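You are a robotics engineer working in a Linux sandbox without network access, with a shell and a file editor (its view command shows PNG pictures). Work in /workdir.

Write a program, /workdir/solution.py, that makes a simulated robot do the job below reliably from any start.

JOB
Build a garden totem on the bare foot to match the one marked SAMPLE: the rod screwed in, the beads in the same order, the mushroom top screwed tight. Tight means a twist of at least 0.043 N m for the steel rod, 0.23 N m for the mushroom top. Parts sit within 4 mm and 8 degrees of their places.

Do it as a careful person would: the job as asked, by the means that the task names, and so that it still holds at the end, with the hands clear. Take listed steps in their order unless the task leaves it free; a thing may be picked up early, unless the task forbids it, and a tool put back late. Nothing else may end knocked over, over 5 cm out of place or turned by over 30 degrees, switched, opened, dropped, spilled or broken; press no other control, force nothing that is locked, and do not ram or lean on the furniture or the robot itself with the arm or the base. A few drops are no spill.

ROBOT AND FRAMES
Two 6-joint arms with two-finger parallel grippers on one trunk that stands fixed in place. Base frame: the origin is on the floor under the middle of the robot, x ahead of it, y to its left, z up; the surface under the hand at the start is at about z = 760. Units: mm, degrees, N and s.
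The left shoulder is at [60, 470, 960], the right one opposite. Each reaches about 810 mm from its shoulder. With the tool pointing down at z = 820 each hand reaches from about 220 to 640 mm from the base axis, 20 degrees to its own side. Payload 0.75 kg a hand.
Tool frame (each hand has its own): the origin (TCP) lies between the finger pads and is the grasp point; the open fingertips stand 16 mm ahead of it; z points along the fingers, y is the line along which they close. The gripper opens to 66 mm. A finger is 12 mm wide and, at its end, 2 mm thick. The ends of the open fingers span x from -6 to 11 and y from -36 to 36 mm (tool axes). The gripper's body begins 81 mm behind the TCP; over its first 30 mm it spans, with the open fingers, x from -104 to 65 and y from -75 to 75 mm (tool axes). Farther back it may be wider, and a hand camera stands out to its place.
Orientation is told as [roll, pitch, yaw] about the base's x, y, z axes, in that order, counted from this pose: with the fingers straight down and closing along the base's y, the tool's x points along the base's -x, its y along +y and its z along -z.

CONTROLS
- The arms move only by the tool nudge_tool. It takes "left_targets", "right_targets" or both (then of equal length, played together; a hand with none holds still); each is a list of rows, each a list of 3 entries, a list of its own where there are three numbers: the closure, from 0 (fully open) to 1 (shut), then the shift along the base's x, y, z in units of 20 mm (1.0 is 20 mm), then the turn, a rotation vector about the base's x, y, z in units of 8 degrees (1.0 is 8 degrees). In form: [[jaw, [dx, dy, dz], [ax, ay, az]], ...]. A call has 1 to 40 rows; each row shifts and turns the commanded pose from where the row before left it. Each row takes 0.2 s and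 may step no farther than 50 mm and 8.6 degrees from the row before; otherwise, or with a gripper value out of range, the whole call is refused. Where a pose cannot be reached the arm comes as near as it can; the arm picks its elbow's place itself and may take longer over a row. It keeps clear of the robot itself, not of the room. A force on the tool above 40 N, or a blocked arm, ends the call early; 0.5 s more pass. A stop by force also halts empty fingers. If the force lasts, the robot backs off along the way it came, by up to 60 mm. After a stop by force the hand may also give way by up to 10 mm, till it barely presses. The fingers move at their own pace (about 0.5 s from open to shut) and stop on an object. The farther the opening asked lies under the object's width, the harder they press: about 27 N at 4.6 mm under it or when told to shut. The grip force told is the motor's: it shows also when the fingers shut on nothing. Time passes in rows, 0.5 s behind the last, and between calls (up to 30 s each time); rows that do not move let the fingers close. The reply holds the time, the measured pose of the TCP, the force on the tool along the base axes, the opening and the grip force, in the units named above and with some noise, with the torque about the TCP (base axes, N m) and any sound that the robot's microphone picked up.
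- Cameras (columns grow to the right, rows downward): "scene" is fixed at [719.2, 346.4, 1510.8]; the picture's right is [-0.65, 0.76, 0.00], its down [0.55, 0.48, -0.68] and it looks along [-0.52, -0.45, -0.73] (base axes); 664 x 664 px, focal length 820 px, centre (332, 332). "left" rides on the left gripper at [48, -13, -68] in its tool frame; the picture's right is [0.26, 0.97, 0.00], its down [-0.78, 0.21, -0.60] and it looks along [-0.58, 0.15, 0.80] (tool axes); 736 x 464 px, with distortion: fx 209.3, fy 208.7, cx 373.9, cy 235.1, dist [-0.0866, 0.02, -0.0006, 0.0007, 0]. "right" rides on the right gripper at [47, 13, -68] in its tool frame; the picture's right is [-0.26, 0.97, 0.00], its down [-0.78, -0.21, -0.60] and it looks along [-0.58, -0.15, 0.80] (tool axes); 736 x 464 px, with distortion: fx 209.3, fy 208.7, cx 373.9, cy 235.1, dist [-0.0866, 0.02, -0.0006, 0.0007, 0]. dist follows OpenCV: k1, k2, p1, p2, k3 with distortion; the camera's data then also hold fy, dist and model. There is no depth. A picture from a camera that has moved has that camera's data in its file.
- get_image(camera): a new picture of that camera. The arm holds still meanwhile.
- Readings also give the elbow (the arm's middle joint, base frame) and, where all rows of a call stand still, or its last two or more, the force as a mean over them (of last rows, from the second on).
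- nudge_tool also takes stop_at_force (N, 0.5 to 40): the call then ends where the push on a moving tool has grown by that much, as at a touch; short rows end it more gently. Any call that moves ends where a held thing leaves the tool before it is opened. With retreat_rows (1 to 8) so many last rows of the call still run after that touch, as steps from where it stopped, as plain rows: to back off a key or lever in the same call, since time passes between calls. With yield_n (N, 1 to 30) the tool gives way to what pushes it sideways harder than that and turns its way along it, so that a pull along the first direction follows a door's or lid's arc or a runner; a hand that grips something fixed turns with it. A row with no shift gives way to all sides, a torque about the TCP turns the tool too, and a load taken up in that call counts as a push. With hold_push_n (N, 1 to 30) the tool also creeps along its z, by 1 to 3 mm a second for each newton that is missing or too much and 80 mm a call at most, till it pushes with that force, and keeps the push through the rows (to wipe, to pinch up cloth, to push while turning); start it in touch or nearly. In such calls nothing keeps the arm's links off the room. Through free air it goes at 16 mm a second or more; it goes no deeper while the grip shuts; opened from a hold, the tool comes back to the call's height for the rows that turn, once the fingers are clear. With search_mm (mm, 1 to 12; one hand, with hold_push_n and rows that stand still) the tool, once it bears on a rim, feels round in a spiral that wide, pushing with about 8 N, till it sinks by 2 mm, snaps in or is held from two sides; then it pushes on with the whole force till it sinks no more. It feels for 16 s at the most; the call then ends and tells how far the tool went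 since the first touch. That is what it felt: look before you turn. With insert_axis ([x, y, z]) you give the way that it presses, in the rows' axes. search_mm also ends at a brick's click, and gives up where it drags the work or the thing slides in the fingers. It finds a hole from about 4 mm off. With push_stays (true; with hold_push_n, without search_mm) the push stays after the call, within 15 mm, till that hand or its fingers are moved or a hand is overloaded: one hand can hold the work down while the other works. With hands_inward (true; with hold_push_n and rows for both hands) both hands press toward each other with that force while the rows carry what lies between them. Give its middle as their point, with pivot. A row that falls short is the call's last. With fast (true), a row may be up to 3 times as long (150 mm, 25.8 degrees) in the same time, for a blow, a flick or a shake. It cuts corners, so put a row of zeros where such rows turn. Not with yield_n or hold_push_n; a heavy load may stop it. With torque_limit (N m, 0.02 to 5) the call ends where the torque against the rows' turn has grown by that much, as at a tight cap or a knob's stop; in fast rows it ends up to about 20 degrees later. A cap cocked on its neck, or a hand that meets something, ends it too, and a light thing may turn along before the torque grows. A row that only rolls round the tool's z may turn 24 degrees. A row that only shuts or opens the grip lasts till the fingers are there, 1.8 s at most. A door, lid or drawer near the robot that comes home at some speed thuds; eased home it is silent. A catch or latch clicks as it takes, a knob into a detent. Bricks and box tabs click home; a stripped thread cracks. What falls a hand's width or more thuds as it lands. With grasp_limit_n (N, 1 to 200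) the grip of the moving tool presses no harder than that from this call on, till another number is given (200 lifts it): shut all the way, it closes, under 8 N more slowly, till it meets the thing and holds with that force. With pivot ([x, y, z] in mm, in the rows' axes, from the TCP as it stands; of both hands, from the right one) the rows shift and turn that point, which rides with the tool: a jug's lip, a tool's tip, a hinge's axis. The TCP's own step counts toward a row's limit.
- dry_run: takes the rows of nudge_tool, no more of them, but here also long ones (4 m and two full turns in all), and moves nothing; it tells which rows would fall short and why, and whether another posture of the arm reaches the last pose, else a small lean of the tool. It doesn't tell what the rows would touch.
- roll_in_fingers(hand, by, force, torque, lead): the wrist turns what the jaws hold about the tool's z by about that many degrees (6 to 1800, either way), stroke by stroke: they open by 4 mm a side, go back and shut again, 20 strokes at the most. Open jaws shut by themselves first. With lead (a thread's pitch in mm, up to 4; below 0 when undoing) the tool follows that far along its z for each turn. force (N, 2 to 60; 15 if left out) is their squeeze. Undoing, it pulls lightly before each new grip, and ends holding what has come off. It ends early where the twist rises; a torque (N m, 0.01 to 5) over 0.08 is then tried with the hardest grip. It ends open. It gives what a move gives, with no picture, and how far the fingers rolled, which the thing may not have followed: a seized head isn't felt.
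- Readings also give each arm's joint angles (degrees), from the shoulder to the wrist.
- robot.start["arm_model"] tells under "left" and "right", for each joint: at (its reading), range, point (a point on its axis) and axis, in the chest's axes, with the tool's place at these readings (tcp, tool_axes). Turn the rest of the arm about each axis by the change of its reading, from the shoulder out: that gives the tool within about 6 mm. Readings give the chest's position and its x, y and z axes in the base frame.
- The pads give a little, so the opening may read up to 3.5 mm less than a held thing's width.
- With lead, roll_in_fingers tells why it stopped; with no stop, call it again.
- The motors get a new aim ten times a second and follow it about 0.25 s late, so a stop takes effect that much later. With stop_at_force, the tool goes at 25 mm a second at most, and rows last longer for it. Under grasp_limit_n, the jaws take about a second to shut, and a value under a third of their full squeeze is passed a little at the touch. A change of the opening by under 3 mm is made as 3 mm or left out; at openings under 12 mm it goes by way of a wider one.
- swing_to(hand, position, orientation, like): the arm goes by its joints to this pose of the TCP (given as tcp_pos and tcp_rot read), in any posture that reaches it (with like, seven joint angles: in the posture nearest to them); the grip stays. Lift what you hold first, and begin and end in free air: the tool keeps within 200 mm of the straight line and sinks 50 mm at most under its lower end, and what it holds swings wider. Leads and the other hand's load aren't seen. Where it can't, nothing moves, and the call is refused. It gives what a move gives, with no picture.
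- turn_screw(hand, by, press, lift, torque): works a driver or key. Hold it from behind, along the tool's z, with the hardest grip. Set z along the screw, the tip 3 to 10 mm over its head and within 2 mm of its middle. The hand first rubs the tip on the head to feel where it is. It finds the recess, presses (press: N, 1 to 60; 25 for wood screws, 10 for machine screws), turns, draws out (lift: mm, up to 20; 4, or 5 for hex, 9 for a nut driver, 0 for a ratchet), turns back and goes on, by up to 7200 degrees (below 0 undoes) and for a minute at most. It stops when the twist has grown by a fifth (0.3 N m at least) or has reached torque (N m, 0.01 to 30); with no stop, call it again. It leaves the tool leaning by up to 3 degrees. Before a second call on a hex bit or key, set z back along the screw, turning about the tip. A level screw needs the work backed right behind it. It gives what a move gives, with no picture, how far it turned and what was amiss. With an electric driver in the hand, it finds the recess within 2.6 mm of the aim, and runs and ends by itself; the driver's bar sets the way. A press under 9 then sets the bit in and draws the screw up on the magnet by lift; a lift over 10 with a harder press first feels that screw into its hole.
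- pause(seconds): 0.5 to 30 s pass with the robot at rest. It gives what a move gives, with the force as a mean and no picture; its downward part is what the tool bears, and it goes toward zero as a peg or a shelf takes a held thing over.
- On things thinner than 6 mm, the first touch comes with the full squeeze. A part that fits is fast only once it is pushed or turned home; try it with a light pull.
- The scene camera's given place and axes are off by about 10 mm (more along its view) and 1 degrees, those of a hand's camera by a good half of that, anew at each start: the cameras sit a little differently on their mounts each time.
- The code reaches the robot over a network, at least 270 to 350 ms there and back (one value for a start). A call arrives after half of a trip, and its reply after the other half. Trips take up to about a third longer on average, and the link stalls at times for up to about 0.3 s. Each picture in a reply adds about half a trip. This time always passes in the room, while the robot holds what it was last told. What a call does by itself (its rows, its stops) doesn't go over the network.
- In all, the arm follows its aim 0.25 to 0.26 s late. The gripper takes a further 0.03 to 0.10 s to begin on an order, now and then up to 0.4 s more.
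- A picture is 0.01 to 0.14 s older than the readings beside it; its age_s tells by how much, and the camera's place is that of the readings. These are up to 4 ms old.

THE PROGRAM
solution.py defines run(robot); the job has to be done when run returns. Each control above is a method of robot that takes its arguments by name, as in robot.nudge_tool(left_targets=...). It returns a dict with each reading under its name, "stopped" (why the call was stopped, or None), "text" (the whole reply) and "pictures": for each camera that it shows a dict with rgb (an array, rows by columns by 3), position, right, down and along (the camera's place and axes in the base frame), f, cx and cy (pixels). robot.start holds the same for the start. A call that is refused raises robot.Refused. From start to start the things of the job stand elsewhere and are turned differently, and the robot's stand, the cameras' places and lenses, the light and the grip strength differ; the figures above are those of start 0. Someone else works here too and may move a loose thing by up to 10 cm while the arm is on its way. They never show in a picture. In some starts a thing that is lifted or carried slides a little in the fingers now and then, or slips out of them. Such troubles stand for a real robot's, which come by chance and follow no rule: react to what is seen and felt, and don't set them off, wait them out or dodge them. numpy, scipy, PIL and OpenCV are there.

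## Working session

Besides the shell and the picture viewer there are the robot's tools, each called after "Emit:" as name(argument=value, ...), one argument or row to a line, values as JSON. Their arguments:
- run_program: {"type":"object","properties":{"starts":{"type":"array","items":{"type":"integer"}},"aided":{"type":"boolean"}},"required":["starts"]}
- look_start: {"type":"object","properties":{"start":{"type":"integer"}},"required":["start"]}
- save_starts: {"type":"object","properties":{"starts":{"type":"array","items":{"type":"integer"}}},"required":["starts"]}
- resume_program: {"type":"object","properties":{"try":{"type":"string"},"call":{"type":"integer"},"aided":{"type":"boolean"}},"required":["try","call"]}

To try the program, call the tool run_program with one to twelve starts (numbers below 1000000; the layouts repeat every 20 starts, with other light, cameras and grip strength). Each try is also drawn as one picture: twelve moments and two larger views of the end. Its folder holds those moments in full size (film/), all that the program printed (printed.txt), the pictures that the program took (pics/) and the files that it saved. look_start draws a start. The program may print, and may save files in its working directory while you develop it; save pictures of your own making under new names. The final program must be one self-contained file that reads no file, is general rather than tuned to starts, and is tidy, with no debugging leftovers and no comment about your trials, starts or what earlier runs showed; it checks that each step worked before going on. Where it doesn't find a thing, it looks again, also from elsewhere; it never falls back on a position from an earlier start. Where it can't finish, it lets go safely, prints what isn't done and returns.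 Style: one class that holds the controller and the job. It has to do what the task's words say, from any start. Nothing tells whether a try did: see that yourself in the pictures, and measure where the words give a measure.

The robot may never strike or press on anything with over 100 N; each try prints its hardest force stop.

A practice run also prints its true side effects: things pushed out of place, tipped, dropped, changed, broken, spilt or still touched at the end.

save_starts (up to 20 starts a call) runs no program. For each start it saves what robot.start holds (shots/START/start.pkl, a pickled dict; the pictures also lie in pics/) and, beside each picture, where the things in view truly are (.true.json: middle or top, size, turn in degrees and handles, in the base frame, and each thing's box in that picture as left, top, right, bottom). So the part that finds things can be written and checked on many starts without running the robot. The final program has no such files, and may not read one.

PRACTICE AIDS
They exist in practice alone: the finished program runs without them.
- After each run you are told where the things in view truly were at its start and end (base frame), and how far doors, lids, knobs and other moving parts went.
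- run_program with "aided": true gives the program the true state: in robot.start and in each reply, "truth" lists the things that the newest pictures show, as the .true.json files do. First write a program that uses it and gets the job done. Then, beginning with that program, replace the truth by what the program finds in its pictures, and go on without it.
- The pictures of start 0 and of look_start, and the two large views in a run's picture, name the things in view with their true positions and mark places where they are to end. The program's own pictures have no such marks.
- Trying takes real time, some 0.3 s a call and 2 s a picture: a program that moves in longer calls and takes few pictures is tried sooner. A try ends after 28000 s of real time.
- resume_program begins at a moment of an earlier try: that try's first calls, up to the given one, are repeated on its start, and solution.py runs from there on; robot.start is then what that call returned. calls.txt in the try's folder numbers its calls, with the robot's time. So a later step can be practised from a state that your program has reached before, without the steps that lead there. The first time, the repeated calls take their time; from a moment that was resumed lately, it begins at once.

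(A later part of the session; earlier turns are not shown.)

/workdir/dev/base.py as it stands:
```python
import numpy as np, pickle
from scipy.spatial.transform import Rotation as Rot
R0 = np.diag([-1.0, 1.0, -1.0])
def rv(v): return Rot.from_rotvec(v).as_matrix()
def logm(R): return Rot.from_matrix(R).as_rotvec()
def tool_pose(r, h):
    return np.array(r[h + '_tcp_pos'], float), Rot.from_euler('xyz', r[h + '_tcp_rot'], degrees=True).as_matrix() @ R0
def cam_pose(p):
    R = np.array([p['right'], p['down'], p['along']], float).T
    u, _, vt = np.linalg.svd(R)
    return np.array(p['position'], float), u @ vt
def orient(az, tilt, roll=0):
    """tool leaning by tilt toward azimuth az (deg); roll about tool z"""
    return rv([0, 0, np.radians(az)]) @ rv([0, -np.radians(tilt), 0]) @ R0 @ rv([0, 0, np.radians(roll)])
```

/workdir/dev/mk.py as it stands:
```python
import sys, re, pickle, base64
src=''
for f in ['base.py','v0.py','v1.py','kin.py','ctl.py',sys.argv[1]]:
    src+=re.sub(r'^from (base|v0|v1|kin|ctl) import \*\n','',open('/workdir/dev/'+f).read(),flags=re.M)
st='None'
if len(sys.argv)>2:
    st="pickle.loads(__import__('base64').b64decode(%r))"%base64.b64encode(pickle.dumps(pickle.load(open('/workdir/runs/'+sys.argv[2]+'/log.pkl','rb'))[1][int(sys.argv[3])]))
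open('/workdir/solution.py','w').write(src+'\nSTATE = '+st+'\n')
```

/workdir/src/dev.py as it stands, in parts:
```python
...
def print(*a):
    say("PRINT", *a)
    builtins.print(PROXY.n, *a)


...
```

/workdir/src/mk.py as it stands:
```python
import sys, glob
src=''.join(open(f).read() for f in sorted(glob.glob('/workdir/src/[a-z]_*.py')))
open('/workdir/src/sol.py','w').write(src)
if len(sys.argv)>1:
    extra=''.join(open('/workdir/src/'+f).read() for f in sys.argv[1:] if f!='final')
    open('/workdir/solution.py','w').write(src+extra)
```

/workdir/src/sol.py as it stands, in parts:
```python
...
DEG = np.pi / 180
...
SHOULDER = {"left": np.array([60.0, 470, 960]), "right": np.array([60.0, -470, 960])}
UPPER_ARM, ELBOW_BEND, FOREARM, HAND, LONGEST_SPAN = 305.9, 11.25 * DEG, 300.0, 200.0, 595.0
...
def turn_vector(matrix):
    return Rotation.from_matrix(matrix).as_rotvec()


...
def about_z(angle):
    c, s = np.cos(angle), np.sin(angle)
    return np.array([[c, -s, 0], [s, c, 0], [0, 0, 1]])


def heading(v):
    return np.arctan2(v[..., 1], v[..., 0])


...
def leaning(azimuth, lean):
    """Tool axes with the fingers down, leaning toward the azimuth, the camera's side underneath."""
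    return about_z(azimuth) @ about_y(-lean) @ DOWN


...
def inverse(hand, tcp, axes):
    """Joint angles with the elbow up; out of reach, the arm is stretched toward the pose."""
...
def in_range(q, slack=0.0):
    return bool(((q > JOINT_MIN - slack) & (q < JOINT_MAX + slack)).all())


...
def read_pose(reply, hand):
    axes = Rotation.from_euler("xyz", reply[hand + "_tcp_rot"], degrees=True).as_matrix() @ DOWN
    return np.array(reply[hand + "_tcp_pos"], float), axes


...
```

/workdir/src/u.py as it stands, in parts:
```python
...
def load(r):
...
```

Emit:
resume_program(
  try="037_start1003",
  call=268,
)

```text
start 1003: the program ran to its end; ended at 513 s after 4 calls; force stops 0; side effects: totem green is still touched; picture: runs/038_start1003/film.png
truly, at the start (base frame, mm): blue bead middle [265.0, -36.0, 780.0], turned 18.0 degrees; yellow bead middle [497.0, 324.0, 768.0], turned -156.0 degrees; green bead middle [460.0, -55.0, 788.0], turned 160.0 degrees; pink bead middle [349.0, 273.0, 778.0], turned -24.0 degrees; purple bead middle [380.0, 132.0, 783.0], turned -90.0 degrees; steel rod middle [415.0, -35.0, 842.0], turned -90.0 degrees; mushroom top middle [379.0, 194.0, 790.0], turned -93.0 degrees; sample totem middle [457.0, -135.0, 866.0], turned -90.0 degrees; bare totem foot middle [425.0, 50.0, 785.0], turned -90.0 degrees; totem board middle [395.0, 50.0, 780.0], turned -90.0 degrees; painted plate middle [699.0, -18.0, 771.0], turned -90.0 degrees
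truly, at the end (base frame, mm): blue bead middle [425.0, 50.0, 815.0], turned 127.0 degrees; yellow bead middle [426.0, 49.0, 838.0], turned 90.0 degrees; green bead middle [312.0, -13.0, 900.0], turned 49.0 degrees; pink bead middle [350.0, 273.0, 778.0], turned -24.0 degrees; purple bead middle [380.0, 132.0, 783.0], turned -90.0 degrees; steel rod middle [425.0, 50.0, 862.0], turned -92.0 degrees; mushroom top middle [379.0, 194.0, 790.0], turned -93.0 degrees; totem board middle [395.0, 50.0, 780.0], turned -90.0 degrees; bare totem foot middle [425.0, 50.0, 785.0], turned -91.0 degrees; sample totem middle [457.0, -135.0, 866.0], turned -90.0 degrees; painted plate middle [699.0, -18.0, 771.0], turned -90.0 degrees
rm can', "right joints allow a turn about the tool's z of", 'chest position', 'chest axes', 'arm_model'])
every row is in reach
t: 509.6
left_tcp_pos: [279.2, 469.3, 1100.2]
left_tcp_rot: [0.1, -0.1, 0.0]
left_wrist_force: [0.8, -0.2, 1.2]
left_wrist_torque: [0.0, -0.04, -0.04]
left_grip_width: 65.4
left_grasp_force: 0.1
left_joint angles: [0.3, -26.0, 0.0, 107.5, -0.1, 98.4, 0.2]
left_elbow: [-17.9, 470.0, 1256.2]
right_tcp_pos: [303.5, -12.0, 845.5]
right_tcp_rot: [-0.3, 44.5, 149.4]
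right_wrist_force: [0.7, 2.2, -6.4]
right_wrist_torque: [0.2, -0.02, 0.12]
right_grip_width: 39.3
right_grasp_force: 30.0
right_joint angles: [77.0, 49.9, 0.0, 63.7, -42.3, 84.5, -61.4]
right_elbow: [120.1, -209.1, 1108.2]
right joints allow a turn about the tool's z of: [230.0, -110.0]
chest position: [-0.2, -0.2, 960.0]
chest axes: [[1.0, 0.0, 0.0], [0.0, 1.0, 0.0], [0.0, 0.0, 1.0]]
q [ 77.   49.8  63.7 -42.3  84.6 -61.4]
t: 511.0
left_tcp_pos: [279.2, 469.3, 1100.2]
left_tcp_rot: [0.1, -0.1, 0.0]
left_wrist_force: [1.1, 0.1, 0.1]
left_wrist_torque: [0.02, -0.02, -0.02]
left_grip_width: 65.4
left_grasp_force: 0.1
left_joint angles: [0.3, -26.0, 0.0, 107.5, -0.1, 98.4, 0.2]
left_elbow: [-17.9, 470.0, 1256.2]
right_tcp_pos: [304.0, -11.8, 875.6]
right_tcp_rot: [-0.2, 44.7, 149.4]
right_wrist_force: [0.7, 0.9, -5.5]
right_wrist_torque: [0.15, -0.01, 0.2]
right_grip_width: 39.3
right_grasp_force: 29.8
right_joint angles: [76.9, 47.4, 0.0, 62.4, -42.3, 87.5, -63.9]
right_elbow: [118.9, -216.1, 1118.8]
right joints allow a turn about the tool's z of: [240.0, -110.0]
chest position: [-0.2, -0.2, 960.0]
chest axes: [[1.0, 0.0, 0.0], [0.0, 1.0, 0.0], [0.0, 0.0, 1.0]]
q [ 77.   47.4  62.4 -42.3  87.5 -63.9]
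t: 512.5
left_tcp_pos: [279.2, 469.3, 1100.3]
left_tcp_rot: [0.1, -0.1, 0.0]
left_wrist_force: [0.6, -0.4, 0.3]
left_wrist_torque: [-0.01, -0.01, -0.08]
left_grip_width: 65.4
left_grasp_force: 0.0
left_joint angles: [0.3, -26.0, 0.0, 107.5, -0.1, 98.4, 0.2]
left_elbow: [-17.9, 470.0, 1256.2]
right_tcp_pos: [304.8, -9.6, 905.2]
right_tcp_rot: [0.0, 44.8, 149.5]
right_wrist_force: [0.5, 1.4, -4.9]
right_wrist_torque: [0.17, 0.0, 0.19]
right_grip_width: 39.3
right_grasp_force: 30.1
right_joint angles: [76.9, 45.8, 0.0, 59.5, -42.2, 90.9, -67.0]
right_elbow: [117.9, -219.8, 1126.0]
right joints allow a turn about the tool's z of: [240.0, -100.0]
chest position: [-0.2, -0.2, 960.0]
chest axes: [[1.0, 0.0, 0.0], [0.0, 1.0, 0.0], [0.0, 0.0, 1.0]]
q [ 76.9  45.8  59.5 -42.2  90.9 -67. ]
```

```bash
cd /workdir; head -24 runs/038_start1003/printed.txt | cut -c1-600; python3 - <<'EOF'
import json,glob,numpy as np
np.set_printoptions(suppress=True,precision=2)
for f in sorted(glob.glob('/workdir/runs/037_start1003/pics/*.json'),key=lambda f:int(f.split('/')[-1].split('_')[0]))[-9:]:
    d=json.load(open(f)); print(f[-16:],d.get('position'),d.get('along'))
EOF
```

```text
t: 507.8
left_tcp_pos: [279.3, 469.3, 1100.2]
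left_tcp_rot: [0.1, -0.1, 0.0]
left_wrist_force: [0.2, -1.1, 0.5]
left_wrist_torque: [-0.03, -0.02, 0.01]
left_grip_width: 65.4
left_grasp_force: 0.0
left_joint angles: [0.3, -26.0, 0.0, 107.5, -0.1, 98.4, 0.2]
left_elbow: [-17.9, 470.0, 1256.2]
right_tcp_pos: [303.7, -6.2, 839.1]
right_tcp_rot: [-3.2, 43.7, 147.2]
right_wrist_force: [0.5, 1.3, 4.3]
right_wrist_torque: [-0.02, 0.41, -0.13]
right_grip_width: 39.3
right_grasp_force: 30.1
right_joint angles: [77.0, 50.3, 0.0, 63.7, -42.3, 82.6, -59.4]
right_elbow: [120.1, -208.0, 1106.1]
right hand out of reach, approached as far as the arm can: row 11 (row 11: the arm would meet the robot's body; short by 14.0 mm and 0.0 degrees)
right joints allow a turn about the tool's z of: [230.0, -110.0]
chest position: [-0.2, -0.2, 960.0]
chest axes: [[1.0, 0.0, 0.0], [0.0, 1.0, 0.0], [0.0, 0.0, 1.0]]
q [ 77.   50.3  63.7 -42.3  82.6 -59.4]
dict_keys(['stopped', 't', 'left_tcp_pos', 'left_tcp_rot', 'left_wrist_force', 'left_wrist_torque', 'left_grip_width', 'left_grasp_force', 'left_joint angles', 'left_elbow', 'right_tcp_pos', 'right_tcp_rot', 'right_wrist_force', 'right_wrist_torque', 'right_grip_width', 'right_grasp_force', 'right_joint angles', 'right_elbow', 'right hand out of reach, approached as far as the arm can', "right joints allow a turn about the tool's z of", 'chest position', 'chest axes', 'arm_model'])
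every row is in reach
cs/276_left.json [387.0, -22.3, 890.4] [0.8431, -0.3843, -0.3762]
cs/278_left.json [386.9, -20.8, 847.6] [0.8418, -0.3898, -0.3734]
cs/282_left.json [389.3, -21.8, 822.1] [0.8412, -0.3837, -0.381]
cs/291_left.json [345.3, 142.5, 1012.6] [0.6785, -0.5458, -0.4917]
cs/293_left.json [357.4, 96.0, 1028.1] [0.6069, -0.5102, -0.6095]
s/298_right.json [433.4, -3.2, 1017.2] [0.2315, -0.4281, -0.8735]
s/300_right.json [445.0, 12.4, 935.9] [0.2249, -0.4397, -0.8695]
s/302_right.json [447.6, 16.9, 897.7] [0.2125, -0.4621, -0.861]
s/304_right.json [447.6, 16.8, 871.8] [0.2125, -0.4651, -0.8594]
```

```bash
cd /workdir; cat > src/p7.py <<'EOF'


def run(robot):
    import pickle
    rng = np.random.default_rng(1); out = []
    for i in range(420):
        hand = ("left", "right")[i % 2]
        tcp, axes0 = read_pose(robot.start, hand)
        for _ in range(10000):
            p = np.array([rng.uniform(180, 400), rng.uniform(-480, 480), 1090.0])
            toward = heading(p - SHOULDER[hand]); lean = rng.uniform(-50, 60) * DEG
            axes = leaning(toward + rng.uniform(-125, 125) * DEG, lean) @ about_z(rng.choice([0, 0, 0, rng.uniform(-0.5, 0.5)]))
            qs = [inverse(hand, p - Z * d, axes) for d in (0, 150, 312)]
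            w = p - HAND * axes[:, 2]
            if all(in_range(q, -3 * DEG) for q in qs) and min(w[0], p[0] + 20) < 270: break
        rows = [[0.0, ((p - tcp) / 20).tolist(), (turn_vector(axes @ axes0.T) / (8 * DEG)).tolist()]] + [[0.0, [0, 0, -0.4], [0, 0, 0]]] * 39
        try: text = robot.dry_run(**{hand + "_targets": rows})["text"]
        except robot.Refused as e: text = "REFUSED " + str(e)
        out.append((hand, p, axes, text))
    pickle.dump(out, open("dry.pkl", "wb"))
    for o in out[:6]: print(o[3][:300])
EOF
cd src; python3 mk.py p7.py
```

```text
(no output)
```

Emit:
run_program(
  starts=[3],
  aided=true,
)

```text
start 3: the program ran to its end; ended at 158 s after 420 calls; force stops 0; side effects: none; picture: runs/039_start3/film.png
truly, at the start (base frame, mm): blue bead middle [265.0, -36.0, 780.0], turned 18.0 degrees; yellow bead middle [497.0, 324.0, 768.0], turned -156.0 degrees; green bead middle [460.0, -55.0, 788.0], turned 160.0 degrees; pink bead middle [349.0, 273.0, 778.0], turned -24.0 degrees; purple bead middle [380.0, 132.0, 783.0], turned -90.0 degrees; steel rod middle [415.0, -35.0, 842.0], turned -90.0 degrees; mushroom top middle [379.0, 194.0, 790.0], turned -93.0 degrees; sample totem middle [457.0, -135.0, 866.0], turned -90.0 degrees; bare totem foot middle [425.0, 50.0, 785.0], turned -90.0 degrees; totem board middle [395.0, 50.0, 780.0], turned -90.0 degrees
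truly, at the end (base frame, mm): blue bead middle [265.0, -36.0, 780.0], turned 18.0 degrees; yellow bead middle [497.0, 324.0, 768.0], turned -156.0 degrees; green bead middle [460.0, -55.0, 788.0], turned 160.0 degrees; pink bead middle [349.0, 273.0, 778.0], turned -24.0 degrees; purple bead middle [380.0, 132.0, 783.0], turned -90.0 degrees; steel rod middle [415.0, -35.0, 842.0], turned -90.0 degrees; mushroom top middle [379.0, 194.0, 790.0], turned -93.0 degrees; sample totem middle [457.0, -135.0, 866.0], turned -90.0 degrees; bare totem foot middle [425.0, 50.0, 785.0], turned -90.0 degrees; totem board middle [395.0, 50.0, 780.0], turned -90.0 degrees
left hand would fall short: row 32, 33, 34, 35, 36, 37, 38, 39, 40 (row 32: the arm would meet the robot's body; short by 8.0 mm and 0.0 degrees; no clear posture reaches the last pose from here)
every row is in reach
left hand would fall short: row 33, 34, 35, 36, 37, 38, 39, 40 (row 33: the arm would meet the robot's body; short by 3.0 mm and 0.0 degrees; no clear posture reaches the last pose from here; it does with the tool turned by [10.0, 7.0, -9.0] degrees about the base axes)
right hand would fall short: row 34, 35, 36, 37, 38, 39, 40 (row 34: the arm would meet the robot's body; short by 6.0 mm and 0.0 degrees; no clear posture reaches the last pose from here)
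every row is in reach
right hand would fall short: row 33, 34, 35, 36, 37, 38, 39, 40 (row 33: the arm would meet the robot's body; short by 9.0 mm and 0.0 degrees; no clear posture reaches the last pose from here)
```

View /workdir/runs/037_start1000/film.png

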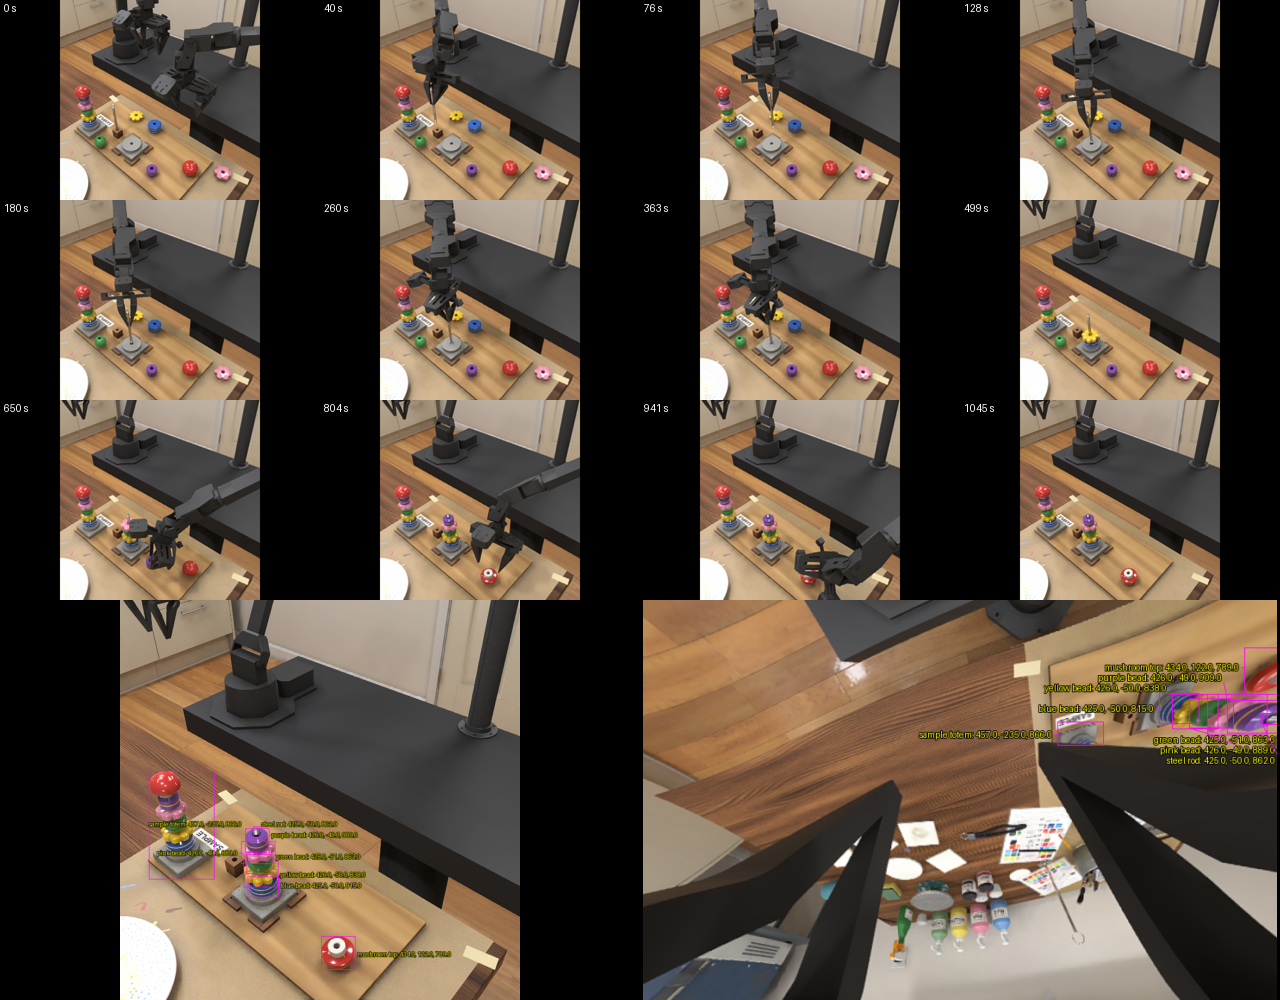

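```bash
cd /workdir/src; cat > t57.py <<'EOF'
from u import *
import re,collections
D=pickle.load(open('/workdir/runs/039_start3/dry.pkl','rb'))
print(collections.Counter(re.sub(r'[-\d.]+','N',re.sub(r'row [\d, ]+ \(','(',o[3]))[:110] for o in D).most_common(12))
S=[]
for hand,p,axes,t in D:
    m=re.search(r"\(row (\d+): ([^;]*); short by ([\d.]+)",t)
    if m and 'body' in m[2] and int(m[1])>1: S.append((hand,p-Z*(8*(int(m[1])-1)-min(float(m[3]),8)),axes,True))
    elif not m and 'every' in t: S.append((hand,p-Z*312,axes,False))
print(len(S),sum(s[3] for s in S))
pickle.dump(S,open('body.pkl','wb'))
for hand,p,axes,hit in S[:90]:
    if hit: print(hand,p.round(),'wrist',(p-HAND*axes[:,2]).round(),'z',axes[:,2],'x',axes[:,0],(inverse(hand,p,axes)/DEG).round())
EOF
python3 t57.py
```

```text
[('every row is in reach', 187), ("left hand would fall short: (row N: the arm would meet the robot's body; short by N mm and N degrees; no clear", 98), ("right hand would fall short: (row N: the arm would meet the robot's body; short by N mm and N degrees; no clea", 97), ('left hand would fall short: (row N: the arm would meet the other arm; short by N mm and N degrees; no clear po', 13), ('left hand would fall short: (row N: the arm would meet the other arm; short by N mm and N degrees; another pos', 9), ('right hand would fall short: (row N: joint N at its end (N is at the shoulder); short by N mm and N degrees; n', 5), ('right hand would fall short: (row N: joint N at its end (N is at the shoulder); short by N mm and N degrees; a', 4), ('left hand would fall short: (row N: joint N at its end (N is at the shoulder); short by N mm and N degrees; no', 4), ('left hand would fall short: (row N: joint N at its end (N is at the shoulder); short by N mm and N degrees; an', 2), ("left hand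 would fall short: (row N: the arm would meet the robot's body; short by N mm and N degrees; another ", 1)]
383 196
left [182. 140. 850.] wrist [  87.  116. 1025.] z [ 0.47  0.12 -0.87] x [-0.85 -0.21 -0.49] [ -86.   16.  118.   35.   57. -122.]
left [209.   6. 837.] wrist [275. 105. 998.] z [-0.33 -0.49 -0.81] x [ 0.65  0.5  -0.57] [-60.  29. 102. -51.  44. 115.]
right [ 248. -100.  832.] wrist [ 91. -68. 951.] z [ 0.79 -0.16 -0.59] x [-0.58  0.12 -0.8 ] [ 86.  32. 108. -60.  67. 136.]
right [184.  -6. 842.] wrist [ 28. -67. 951.] z [ 0.78  0.31 -0.55] x [-0.58  0.04 -0.81] [ 95.  32. 108. -78.  55. 146.]
left [201.  96. 847.] wrist [ 155.   38. 1033.] z [ 0.23  0.29 -0.93] x [0.58 0.73 0.36] [-78.  28.  96.  17.  71.  43.]
right [271. -35. 822.] wrist [132. -81. 958.] z [ 0.7   0.23 -0.68] x [-0.64 -0.21 -0.73] [ 80.  30. 110. -76.  42. 123.]
right [240.  73. 809.] wrist [118.  44. 965.] z [ 0.61  0.15 -0.78] x [-0.76 -0.18 -0.62] [ 84.  47.  74. -46.  54.  97.]
right [ 186. -319.  848.] wrist [ 122. -232. 1017.] z [ 0.32 -0.43 -0.84] x [-0.5   0.68 -0.54] [ 75.   2. 142. -28.  61. 148.]
left [236. 236. 786.] wrist [203. 222. 983.] z [ 0.17  0.07 -0.98] x [0.84 0.51 0.18] [-60.  14. 135.  20.  32.  72.]
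right [264.   4. 831.] wrist [106.   4. 953.] z [ 0.79 -0.   -0.61] x [-0.61  0.   -0.79] [ 84.  42.  88. -62.  64. 121.]
left [204.  42. 849.] wrist [ 164.   91. 1038.] z [ 0.2  -0.25 -0.95] x [-0.6   0.74 -0.32] [-75.  19. 109.  13.  35. -33.]
right [ 209. -123.  793.] wrist [ 200. -123.  993.] z [ 0.05  0.   -1.  ] x [ 0.98 -0.18  0.04] [ 68.  23. 115.  -4.  42. -99.]
left [189.  12. 849.] wrist [ 158.   46. 1044.] z [ 0.15 -0.17 -0.97] x [-0.66  0.72 -0.23] [-77.  25.  97.   9.  46. -35.]
right [ 203. -137.  845.] wrist [ 270. -195. 1024.] z [-0.34  0.29 -0.9 ] x [-0.68  0.59  0.44] [ 53.  14. 120.  36.  49.  69.]
right [ 254. -300.  805.] wrist [ 194. -247.  988.] z [ 0.3  -0.27 -0.92] x [-0.31  0.88 -0.36] [ 59.   9. 140. -37.  41. 158.]
right [ 246. -222.  784.] wrist [ 165. -211.  966.] z [ 0.41 -0.06 -0.91] x [ 0.9  -0.12  0.41] [ 68.  16. 136. -50.  31. -60.]
left [206. 399. 842.] wrist [ 296.  457. 1011.] z [-0.45 -0.29 -0.84] x [-0.78 -0.32  0.53] [ -3.   1. 144. -21.  63. -13.]
left [260.  29. 847.] wrist [119. -28. 977.] z [ 0.71  0.29 -0.65] x [0.6  0.24 0.76] [-83.  43.  79.  48.  80.  56.]
right [ 190. -251.  845.] wrist [ 179. -245. 1045.] z [ 0.05 -0.03 -1.  ] x [ 0.85 -0.52  0.06] [ 62.  -2. 139.  -5.  44. -83.]
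right [189. -62. 847.] wrist [ 123.  -98. 1033.] z [ 0.33  0.18 -0.93] x [-0.82 -0.44 -0.37] [ 80.  18. 113. -28.  39.  72.]
left [296. -18. 786.] wrist [155.  78. 890.] z [ 0.7  -0.48 -0.52] x [-0.43  0.29 -0.85] [ -76.   42.  106.  114.   39. -146.]
right [212.  26. 842.] wrist [ 238.  -68. 1017.] z [-0.13  0.47 -0.87] x [ 0.23 -0.84 -0.48] [ 66.  29.  97.  32.  35. -63.]
right [ 236. -281.  801.] wrist [ 218. -253.  998.] z [ 0.09 -0.14 -0.99] x [ 0.53 -0.83  0.17] [ 54.   8. 138. -15.  38. -57.]
right [198. -72. 813.] wrist [ 210.  -70. 1013.] z [-0.06 -0.01 -1.  ] x [-0.99 -0.14  0.06] [ 69.  28. 101.   4.  54.  59.]
left [274. 146. 840.] wrist [136. 100. 977.] z [ 0.69  0.23 -0.68] x [0.57 0.42 0.71] [-78.  25. 114.  55.  62.  34.]
right [ 296. -175.  785.] wrist [ 216. -152.  967.] z [ 0.4  -0.11 -0.91] x [ 0.88 -0.25  0.42] [ 64.  24. 120. -41.  39. -68.]
right [201. -88. 842.] wrist [ 182.  -28. 1032.] z [ 0.1  -0.3  -0.95] x [ 0.29 -0.9   0.31] [ 75.  30.  91. -10.  74. -29.]
left [204.  96. 832.] wrist [ 83. 127. 988.] z [ 0.6  -0.16 -0.78] x [-0.76  0.2  -0.62] [ -86.   19.  122.   61.   43. -119.]
left [200.  68. 834.] wrist [341.  90. 974.] z [-0.71 -0.11 -0.7 ] x [-0.69 -0.11  0.72] [-54.  39.  89. -40.  81. -45.]
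right [ 220. -140.  818.] wrist [ 135. -139.  999.] z [ 0.43 -0.01 -0.9 ] x [-0.85  0.35 -0.4 ] [ 77.  17. 123. -39.  41. 128.]
left [190. 272. 847.] wrist [ 145.  229. 1037.] z [ 0.23  0.21 -0.95] x [0.69 0.66 0.31] [-71.  -1. 139.  21.  51.  51.]
left [180. 321. 849.] wrist [ 286.  398. 1000.] z [-0.53 -0.39 -0.76] x [ 0.61  0.45 -0.66] [-18.   4. 145. -36.  64. 152.]
right [213. -33. 834.] wrist [ 325. -132.  966.] z [-0.56  0.5  -0.66] x [-0.5   0.44  0.75] [ 52.  34. 101.  59.  60.  55.]
left [247. 197. 783.] wrist [227. 232. 979.] z [ 0.1  -0.17 -0.98] x [-0.5   0.84 -0.2 ] [-55.  15. 134.  -2.  20.   6.]
left [263. 269. 785.] wrist [215. 184. 960.] z [ 0.24  0.42 -0.87] x [-0.23 -0.85 -0.48] [ -62.   22.  126.   31.   52. -159.]
right [235. -47. 842.] wrist [ 88. -19. 975.] z [ 0.73 -0.14 -0.66] x [ 0.65 -0.13  0.75] [ 86.  36.  95. -52.  69. -54.]
right [ 184. -200.  854.] wrist [ 215. -282. 1034.] z [-0.16  0.41 -0.9 ] x [ 0.71 -0.58 -0.39] [  50.   -2.  142.   42.   35. -122.]
left [235. 169. 793.] wrist [169. 188. 981.] z [ 0.33 -0.09 -0.94] x [-0.9   0.26 -0.34] [-69.  16. 131.  39.  26. -87.]
right [ 208. -249.  842.] wrist [ 253. -329. 1020.] z [-0.23  0.4  -0.89] x [-0.44  0.77  0.46] [ 36.  -0. 143.  43.  42.  63.]
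left [245.  73. 794.] wrist [153.  59. 971.] z [ 0.46  0.07 -0.89] x [-0.88 -0.14 -0.46] [ -77.   32.  103.   37.   49. -112.]
right [212.   9. 834.] wrist [ 84. -86. 955.] z [ 0.64  0.48 -0.6 ] x [-0.46 -0.39 -0.8 ] [ 86.  30. 112. -94.  38. 127.]
left [197.  80. 846.] wrist [ 253.  108. 1036.] z [-0.28 -0.14 -0.95] x [ 0.8   0.52 -0.31] [-62.  22. 104. -22.  56.  99.]
```

```bash
cd /workdir/src; ls; wc -l a_head.py b_cam.py c_parts.py d_room.py e_job.py; cat mk.py; cat a_head.py
```

```text
a_head.py
b_cam.py
body.pkl
c_parts.py
carveV.pkl
d_room.py
dev.py
e10.py
e11.py
e12.py
e9.py
e_job.py
ed.py
keep
mk.py
o1.txt
o2.txt
p1.py
p2.py
p3.py
p4.py
p5.py
p6.py
p7.py
sol.py
st.py
state.py
stats.py
sumup.sh
sviews.pkl
t0.py
t1.py
t10.py
t11.py
t12.py
t13.py
t14.py
t15.py
t16.py
t17.py
t18.py
t19.py
t2.py
t20.py
t21.py
t22.py
t23.py
t24.py
t25.py
t26.py
t27.py
t28.py
t29.py
t3.py
t30.py
t31.py
t32.py
t33.py
t34.py
t35.py
t4.py
t40.py
t41.py
t42.py
t43.py
t44.py
t45.py
t46.py
t47.py
t48.py
t5.py
t50.pkl
t50.py
t51.py
t52.py
t53.py
t54.py
t55.py
t56.py
t57.py
t6.py
t7.py
t8.py
t9.py
u.py
views.pkl
x1.py
  212 a_head.py
  349 b_cam.py
  307 c_parts.py
  174 d_room.py
  686 e_job.py
 1728 total
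import sys, glob
src=''.join(open(f).read() for f in sorted(glob.glob('/workdir/src/[a-z]_*.py')))
open('/workdir/src/sol.py','w').write(src)
if len(sys.argv)>1:
    extra=''.join(open('/workdir/src/'+f).read() for f in sys.argv[1:] if f!='final')
    open('/workdir/solution.py','w').write(src+extra)
"""Builds the garden totem: the rod screwed in, the beads as on the sample, the top screwed tight.

Lengths are in mm and angles in radians. Things are placed in the board's frame: its origin lies on
the board under the middle of the foot's cleats, z points up and the sample stands toward -y.
"""
import itertools
from types import SimpleNamespace as Record

import cv2
import numpy as np
from scipy.linalg import block_diag
from scipy.spatial import ConvexHull
from scipy.spatial.transform import Rotation

DEG = np.pi / 180
X, Y, Z = np.eye(3)
FLAT = X + Y

# The arms: two links and a wrist whose three axes meet.
SHOULDER = {"left": np.array([60.0, 470, 960]), "right": np.array([60.0, -470, 960])}
UPPER_ARM, ELBOW_BEND, FOREARM, HAND, LONGEST_SPAN = 305.9, 11.25 * DEG, 300.0, 200.0, 595.0
JOINT_MIN = np.array([-110, -60, 31, -160, 14, -168]) * DEG
JOINT_MAX = np.array([110, 68.5, 150, 160, 120, 168]) * DEG
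JOINT_JERK = np.array([0.08, 0.1, 0.15, 0.18, 0.18, 0.2]) * DEG  # scatter of a stop, by friction
DOWN = np.diag([-1.0, 1.0, -1.0])
FULL_OPENING, FULL_GRIP = 66.0, 200.0
GRIP_POINT = np.array([2.0, 0, 7])  # where the pads hold best, in the tool's frame
TURNING_POINT = GRIP_POINT * Z
BACKWARD = -Z - 0.1 * X  # in the tool's frame, toward the upper end of a held part

# The board and what is fixed on it.
BOARD_LEVEL, BOARD_THICKNESS = 770.0, 10.0
BOARD_MIN, BOARD_MAX = np.array([-140.0, -235]), np.array([80.0, 235])
HOLDER, SAMPLE = np.array([-10.0, -85, 0]), np.array([32.0, -185, 0])
FOOT_HEIGHT, SAMPLE_HEIGHT = 30.0, 192.0
ROD_LENGTH, ROD_LEAD_IN, ROD_THREAD = 144.0, 3.0, 7.0
TOP_LEAD_IN, TOP_THREAD = 7.0, 5.0
ROD_TIP = FOOT_HEIGHT + ROD_LENGTH - ROD_LEAD_IN - ROD_THREAD
PITCH = 1.25
TOP_TWIST = 0.23  # N m

# Colours of upward faces against the grey of the foot, and the shade on upright faces.
PAINT = {"paper": (1.13, 0.99, 0.79), "wood": (1.13, 0.91, 0.65), "label": (1.3, 1.32, 1.35),
         "stone": (1, 1, 1), "brown": (0.85, 0.66, 0.54), "hole": (0.35, 0.35, 0.35), None: (1, 1, 1)}
SHADE = np.array([0.58, 0.54, 0.46])
TONE_SPREAD = np.array([0.35, 0.2, 0.08])


# Geometry

def unit(v):
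    return v / np.maximum(np.linalg.norm(v, axis=-1, keepdims=True), 1e-9)


def turn(vector):
    return Rotation.from_rotvec(vector).as_matrix()


def turn_vector(matrix):
    return Rotation.from_matrix(matrix).as_rotvec()


def about_y(angle):
    c, s = np.cos(angle), np.sin(angle)
    return np.array([[c, 0, s], [0, 1, 0], [-s, 0, c]])


def about_z(angle):
    c, s = np.cos(angle), np.sin(angle)
    return np.array([[c, -s, 0], [s, c, 0], [0, 0, 1]])


def heading(v):
    return np.arctan2(v[..., 1], v[..., 0])


def wrap(angle):
    return (angle + np.pi) % (2 * np.pi) - np.pi


def tilt_to(axis):
    """The shortest turn that takes z onto the axis."""
    way = heading(axis)
    return about_z(way) @ about_y(np.arccos(np.clip(axis[2], -1, 1))) @ about_z(-way)


def leaning(azimuth, lean):
    """Tool axes with the fingers down, leaning toward the azimuth, the camera's side underneath."""
    return about_z(azimuth) @ about_y(-lean) @ DOWN


def circle(count):
    angle = np.arange(count) * 2 * np.pi / count
    return np.stack([np.cos(angle), np.sin(angle), 0 * angle], 1)


def box(xs, ys, zs):
    return np.array(list(itertools.product(xs, ys, zs)), float)


def lathe(profile, count=36):
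    """Corners of a turned shape whose profile is given as (radius, height) pairs."""
    widen = 2 / (1 + np.cos(np.pi / count))
    return np.concatenate([circle(count) * radius * widen + Z * z for radius, z in profile])


def posed(points, pose):
    return pose.place + points @ pose.axes.T


def upright_at(place):
    return Record(place=place, axes=np.eye(3))


def tilt_between(a, b):
    return np.arccos(np.clip(a @ b, -1, 1))


def over_board(points, margin=0.0):
    return ((points[..., :2] > BOARD_MIN - margin) & (points[..., :2] < BOARD_MAX + margin)).all(-1)


# Kinematics

def forward(hand, q):
    """Tool position, tool axes and Jacobian in the base frame."""
    waist = about_z(q[0])
    forearm = waist @ about_y(q[1] + q[2])
    rolled = forearm @ about_z(q[3])
    axes = rolled @ about_y(q[4]) @ about_z(q[5])
    elbow = SHOULDER[hand] + UPPER_ARM * (waist @ about_y(q[1] + ELBOW_BEND))[:, 2]
    wrist = elbow + FOREARM * forearm[:, 2]
    tcp = wrist + HAND * axes[:, 2]
    hinges = np.array([Z, waist[:, 1], waist[:, 1], forearm[:, 2], rolled[:, 1], axes[:, 2]])
    levers = tcp - np.array([SHOULDER[hand], SHOULDER[hand], elbow, wrist, wrist, wrist])
    return tcp, axes, np.c_[np.cross(hinges, levers), hinges].T


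def inverse(hand, tcp, axes):
    """Joint angles with the elbow up; out of reach, the arm is stretched toward the pose."""
    wrist = tcp - HAND * axes[:, 2] - SHOULDER[hand]
    out, span = np.hypot(*wrist[:2]), np.linalg.norm(wrist)
    cosine = (UPPER_ARM ** 2 + span ** 2 - FOREARM ** 2) / (2 * UPPER_ARM * span)
    upper = np.arctan2(out, wrist[2]) - np.arccos(np.clip(cosine, -1, 1))
    fore = np.arctan2(out - UPPER_ARM * np.sin(upper), wrist[2] - UPPER_ARM * np.cos(upper))
    rest = (about_z(heading(wrist)) @ about_y(fore)).T @ axes
    return np.array([heading(wrist), upper - ELBOW_BEND, fore - upper + ELBOW_BEND, heading(rest[:, 2]),
                     np.arccos(np.clip(rest[2, 2], -1, 1)), np.arctan2(rest[2, 1], -rest[2, 0])])


def true_pose(hand, model, q):
    """The tool's pose in the board's frame. The model holds six joint offsets and the board's place and turn."""
    tcp, axes, _ = forward(hand, q + model[:6])
    board = about_z(model[9])
    return Record(place=(tcp - model[6:9]) @ board, axes=board.T @ axes)


def joints_for(arm, place, axes):
    board = about_z(arm.model[9])
    return inverse(arm.hand, arm.model[6:9] + board @ place, board @ axes) - arm.model[:6]


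def in_range(q, slack=0.0):
    return bool(((q > JOINT_MIN - slack) & (q < JOINT_MAX + slack)).all())


def shoulder_of(arm):
    return (SHOULDER[arm.hand] - arm.model[6:9]) @ about_z(arm.model[9])


def within_reach(arm, place, axes):
    """The place, drawn level toward the shoulder as far as the arm's length asks."""
    wrist = place - HAND * axes[:, 2] - shoulder_of(arm)
    excess = np.hypot(*wrist[:2]) - np.sqrt(max(LONGEST_SPAN ** 2 - wrist[2] ** 2, 0))
    return place - unit(wrist * FLAT) * max(excess, 0)


def dead_band(q):
    """How far each joint's command lies from its angle at rest: the middle (sag) and half the width."""
    fore = FOREARM * np.sin(q[1] + q[2])
    out = UPPER_ARM * np.sin(q[1] + ELBOW_BEND) + fore
    return (np.array([0, -0.00256 * out, -0.0015 * fore, 0, -0.1, 0]) * DEG,
            np.array([0.14, 0.1 + 0.00157 * out, 0.45, 0.15, 0.2, 0.2]) * DEG)


def fewest_joints(jacobian, miss):
    """The joint step that takes out a miss best, given that each joint that moves stops a little off."""
    choices = []
    for used in itertools.product((0, 1), repeat=6):
        columns = jacobian * used
        step = np.linalg.solve(columns.T @ columns + 30 * np.eye(6), columns.T @ miss)
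        step = np.sign(step) * used * np.maximum(np.abs(step), 1.5 * JOINT_JERK)
        choices.append((((miss - jacobian @ step) ** 2).sum() + ((columns * JOINT_JERK) ** 2).sum(), step))
    return min(choices, key=lambda choice: choice[0])[1]


def read_pose(reply, hand):
    axes = Rotation.from_euler("xyz", reply[hand + "_tcp_rot"], degrees=True).as_matrix() @ DOWN
    return np.array(reply[hand + "_tcp_pos"], float), axes


def read_joints(reply, hand):
    """The six joint angles, sharpened by the finer reading of the tool's pose."""
    side = -1 if hand == "left" else 1
    q = np.radians(reply[hand + "_joint angles"])[[0, 1, 3, 4, 5, 6]] * [side, 1, 1, side, 1, side]
    tcp, axes = read_pose(reply, hand)
    place, frame, jacobian = forward(hand, q)
    weighted = jacobian.T * np.repeat([1 / 150 ** 2, 1], 3)
    miss = np.r_[tcp - place, turn_vector(axes @ frame.T)]
    return q + np.linalg.solve(weighted @ jacobian + np.eye(6), weighted @ miss)
```

```bash
cd /workdir/src; cat d_room.py
```

```text
# Room for the arm

MAP_CELL, MAP_HALF = 2.0, 500.0
EASE_OF_MARGIN = {22: 1.1, 14: 1.05, 8: 0.9, 4: 0.6, 2: 0.1, 0: -1.0, -2: -2.0}


def height_maps(bodies):
    """The height of the table and of what is on it, with everything widened by each of the margins."""
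    heights = np.full((int(2 * MAP_HALF / MAP_CELL) + 1,) * 2, -BOARD_THICKNESS, np.float32)
    fixed = [body.corners for body in BOARD if body.paint != "paper"]
    for corners in sorted(fixed + bodies, key=lambda corners: corners[:, 2].max()):
        cv2.fillConvexPoly(heights, cv2.convexHull(cells_of(corners)), float(corners[:, 2].max()))
    return {margin: cv2.morphologyEx(heights, cv2.MORPH_DILATE if margin > 0 else cv2.MORPH_ERODE, disc_of(abs(margin)))
            for margin in EASE_OF_MARGIN}


def disc_of(radius):
    return cv2.getStructuringElement(cv2.MORPH_ELLIPSE, (2 * int(radius / MAP_CELL) + 1,) * 2)


def cells_of(points):
    return np.round(np.clip(points[:, :2] + MAP_HALF, 0, 2 * MAP_HALF) / MAP_CELL).astype(np.int32)


def headroom(heights, points):
    """How far each point keeps above the map."""
    columns, rows = cells_of(points).T
    return points[:, 2] - heights[rows, columns]


def free_spots(maps, radius):
    """Two lists of spots on the board: those with room all round, and all that a part of this radius fits on."""
    spots = box(range(-110, 41, 30), range(-210, 211, 30), (0,))
    free = [spot for spot in spots if headroom(maps[4], spot + circle(8) * radius).min() >= 0]
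    return [spot for spot in free if np.linalg.norm(spot) > 100 and spot[1] > -100
            and headroom(maps[14], spot + circle(8) * 18).min() >= 0], free


def skin(sections, gap=9.0):
    """Points all over a body that is given by rectangular sections: z, the span in x and the span in y."""
    points = []
    for ends in zip(sections, sections[1:]):
        first, last = np.array([[[x0, y0, z], [x1, y1, z]] for z, x0, x1, y0, y1 in ends], float)
        size = np.maximum(first[1] - first[0], last[1] - last[0]) + np.abs(first[0] - last[0]) * Z
        shares = box(*[np.linspace(0, 1, 2 + int(length / gap)) for length in size])
        shares = shares[((shares == 0) | (shares == 1)).any(1)]
        low, high = first[:, None] + shares[:, 2:] * (last - first)[:, None]
        points.append(low + shares * (high - low))
    return np.concatenate(points)


FINGER = skin([(16, -2, 10, 0, 2), (-45, -26, 28, 5, 27), (-75, -20, 20, 5, 27)], 7)
GRIPPER_BODY = np.r_[skin([(-74, -20, 20, -75, 75), (-100, -26, 24, -75, 75)]),  # the fingers' rail
                     skin([(-69, 35, 60, -24, 24), (-82, 22, 65, -24, 24), (-95, 22, 60, -24, 24)]),  # the camera
                     skin([(-87, -39, 33, -25, 25), (-100, -39, 33, -40, 40)]),  # the motor
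                     skin([(-95, -104, -96, -25, 25), (-117, -114, -39, -25, 25)]),  # the housing beside it
                     skin([(-115, -39, 39, -39, 39), (-220, -39, 39, -39, 39)], 14)]  # the wrist


def gripper_points(opening):
    return np.r_[FINGER + Y * opening / 2, (FINGER + Y * opening / 2) * [1, -1, 1], GRIPPER_BODY]


def arm_points(arm, q, tool_points):
    """The given points on the tool, and points under the forearm, in the board's frame."""
    tool = true_pose(arm.hand, arm.model, q)
    forearm = about_z(q[0] - arm.model[9]) @ about_y(q[1] + q[2])
    underside = box((35,), (-35, -12, 12, 35), np.arange(0, -FOREARM, -20))
    return np.r_[posed(tool_points, tool), tool.place - HAND * tool.axes[:, 2] + underside @ forearm.T]


def ease_of(arm, maps, tool_points, places, axes):
    """How well the arm can pass these places with these tool axes: from 1 down, or None if it can't."""
    qs = [joints_for(arm, place, axes) for place in places]
    if not all(in_range(q) for q in qs):
        return None
    points = np.concatenate([arm_points(arm, q, tool_points) for q in qs])
    limits = np.minimum(qs - JOINT_MIN, JOINT_MAX - qs).min() / (12 * DEG)
    strain, crowding = 0.3 * max(1 - limits, 0) + np.abs(qs)[:, [3, 5]].max(0) @ [0.2, 0.1], 10
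    for margin, ease in EASE_OF_MARGIN.items():
        close = headroom(maps[margin], points) < 1.5
        if not close.any():
            return ease - strain - 0.2 * crowding / (crowding + 10)
        points, crowding = points[close], close.sum()
    return None


def line_between(arm, start, place, axes, step=25.0, swing=8 * DEG):
    """Joint angles along the straight way from a pose to another."""
    vector = turn_vector(axes @ start.axes.T)
    count = int(np.ceil(max(np.linalg.norm(place - start.place) / step, np.linalg.norm(vector) / swing, 1)))
    poses = [(start.place + share * (place - start.place), turn(share * vector) @ start.axes)
             for share in np.arange(1, count + 1) / count]
    return [joints_for(arm, within_reach(arm, *pose), pose[1]) for pose in poses]


def route_between(arm, maps, tool_points, start, place, axes):
    """Joint angles straight up, across at the lowest safe height, and straight down."""
    goal = Record(place=place, axes=axes)
    for height in np.arange(40, 400, 20):
        up, down = (line_between(arm, end, end.place + Z * max(height - end.place[2], 0), end.axes)
                    for end in (start, goal))
        count = 2 + int((np.abs(down[-1] - up[-1]) / np.array([3.5, 3.5, 4, 6, 6, 7]) / DEG).max())
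        across = np.linspace(up[-1], down[-1], count)
        if all(in_range(q, 4 * DEG) and headroom(maps[22], arm_points(arm, q, tool_points)).min() > 15 for q in across):
            return up + list(across[1:]) + down[-2::-1] + [joints_for(arm, place, axes)]
    raise RuntimeError("no free way for the " + arm.hand + " arm")


def axis_near(part, pose, way):
    """The part's axis; for a part that is alike at both ends, the end that points more this way."""
    axis = pose.axes[:, 2]
    return -axis if part is not TOP and axis @ way < 0 else axis


def upright_grip(part, held):
    """The tool's lean that holds a part upright, and the tool's axes that do so at azimuth zero."""
    up = axis_near(part, held, BACKWARD)
    lean = np.arctan2(-up[0], -up[2])
    return lean, tilt_to(leaning(0, lean) @ up).T @ leaning(0, lean)


def lower_end(part, held):
    return held.place - axis_near(part, held, BACKWARD) * part.height / 2


def opening_for(part):
    return min(2 * part.radius + 20, FULL_OPENING)


def grasp_with(part, pose, axes, maps):
    """Where these tool axes take a part, with the fingertips just clear of the ground; None if they can't."""
    way = unit(Z - axes[:, 1] * axes[2, 1])
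    place = pose.place + axis_near(part, pose, Z) * part.grip_level - axes @ GRIP_POINT
    tips = box((-1, 4, 9), np.linspace(2 * part.radius - 3, opening_for(part) + 4, 6) / 2, (16,))
    lack = 2.5 - headroom(maps[2], place + np.r_[tips, tips * [1, -1, 1]] @ axes.T).min()
    place = place + way * max(lack, 0) / way[2]
    return Record(place=place, axes=axes, way=way, pose=pose, lack=max(lack, 0)) if lack < 8 else None


def times_tried(grasp, earlier):
    return sum(old.arm is grasp.arm and np.linalg.norm(old.place - grasp.place) < 15
               and (old.axes * grasp.axes).sum() > 1 + 2 * np.cos(25 * DEG) for old in earlier)


def pinched(pose, tool):
    """How a part in this pose sits in the tool once the fingers have shut and squared it."""
    axes = tool.axes.T @ pose.axes
    return Record(place=(pose.place - tool.place) @ tool.axes * [1, 0, 1],
                  axes=turn(np.cross(axes[:, 2], axes[:, 2] * [1, 0, 1])) @ axes)


def swung(held, angle):
    """The hold, turned between the pads by this angle."""
    return Record(place=GRIP_POINT + about_y(angle) @ (held.place - GRIP_POINT), axes=about_y(angle) @ held.axes)


def likely_holds(part, held):
    """The hold about as it is thought to be, then ways in which it may be a little off."""
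    if part is ROD:
        step = 3.2 / np.linalg.norm(lower_end(part, held) - GRIP_POINT)
        return [swung(held, k * step) for k in (0, 0, 1, -1, 2, -2, 3, -3)]
    outward = np.cross(Y, axis_near(part, held, BACKWARD))
    return [Record(place=held.place + ahead * outward + aside * Y, axes=held.axes)
            for ahead, aside in ((0.5, 0), (1.3, 0), (3, 0), (-1.8, 0), (0.8, 2.2), (0.8, -2.2))]


def release_height(part, held, axes, seat):
    """How low a bead's middle can be led down the rod before the fingers or the palm meet something."""
    fingers = np.concatenate(finger_corners(2 * part.radius))
    lowest = min(((fingers - held.place) @ axes[2]).min(), -part.height / 2)
    return max(seat - part.height / 2 - lowest + 1.5, ROD_TIP + (74 + held.place[2]) / axes[2, 2])
```

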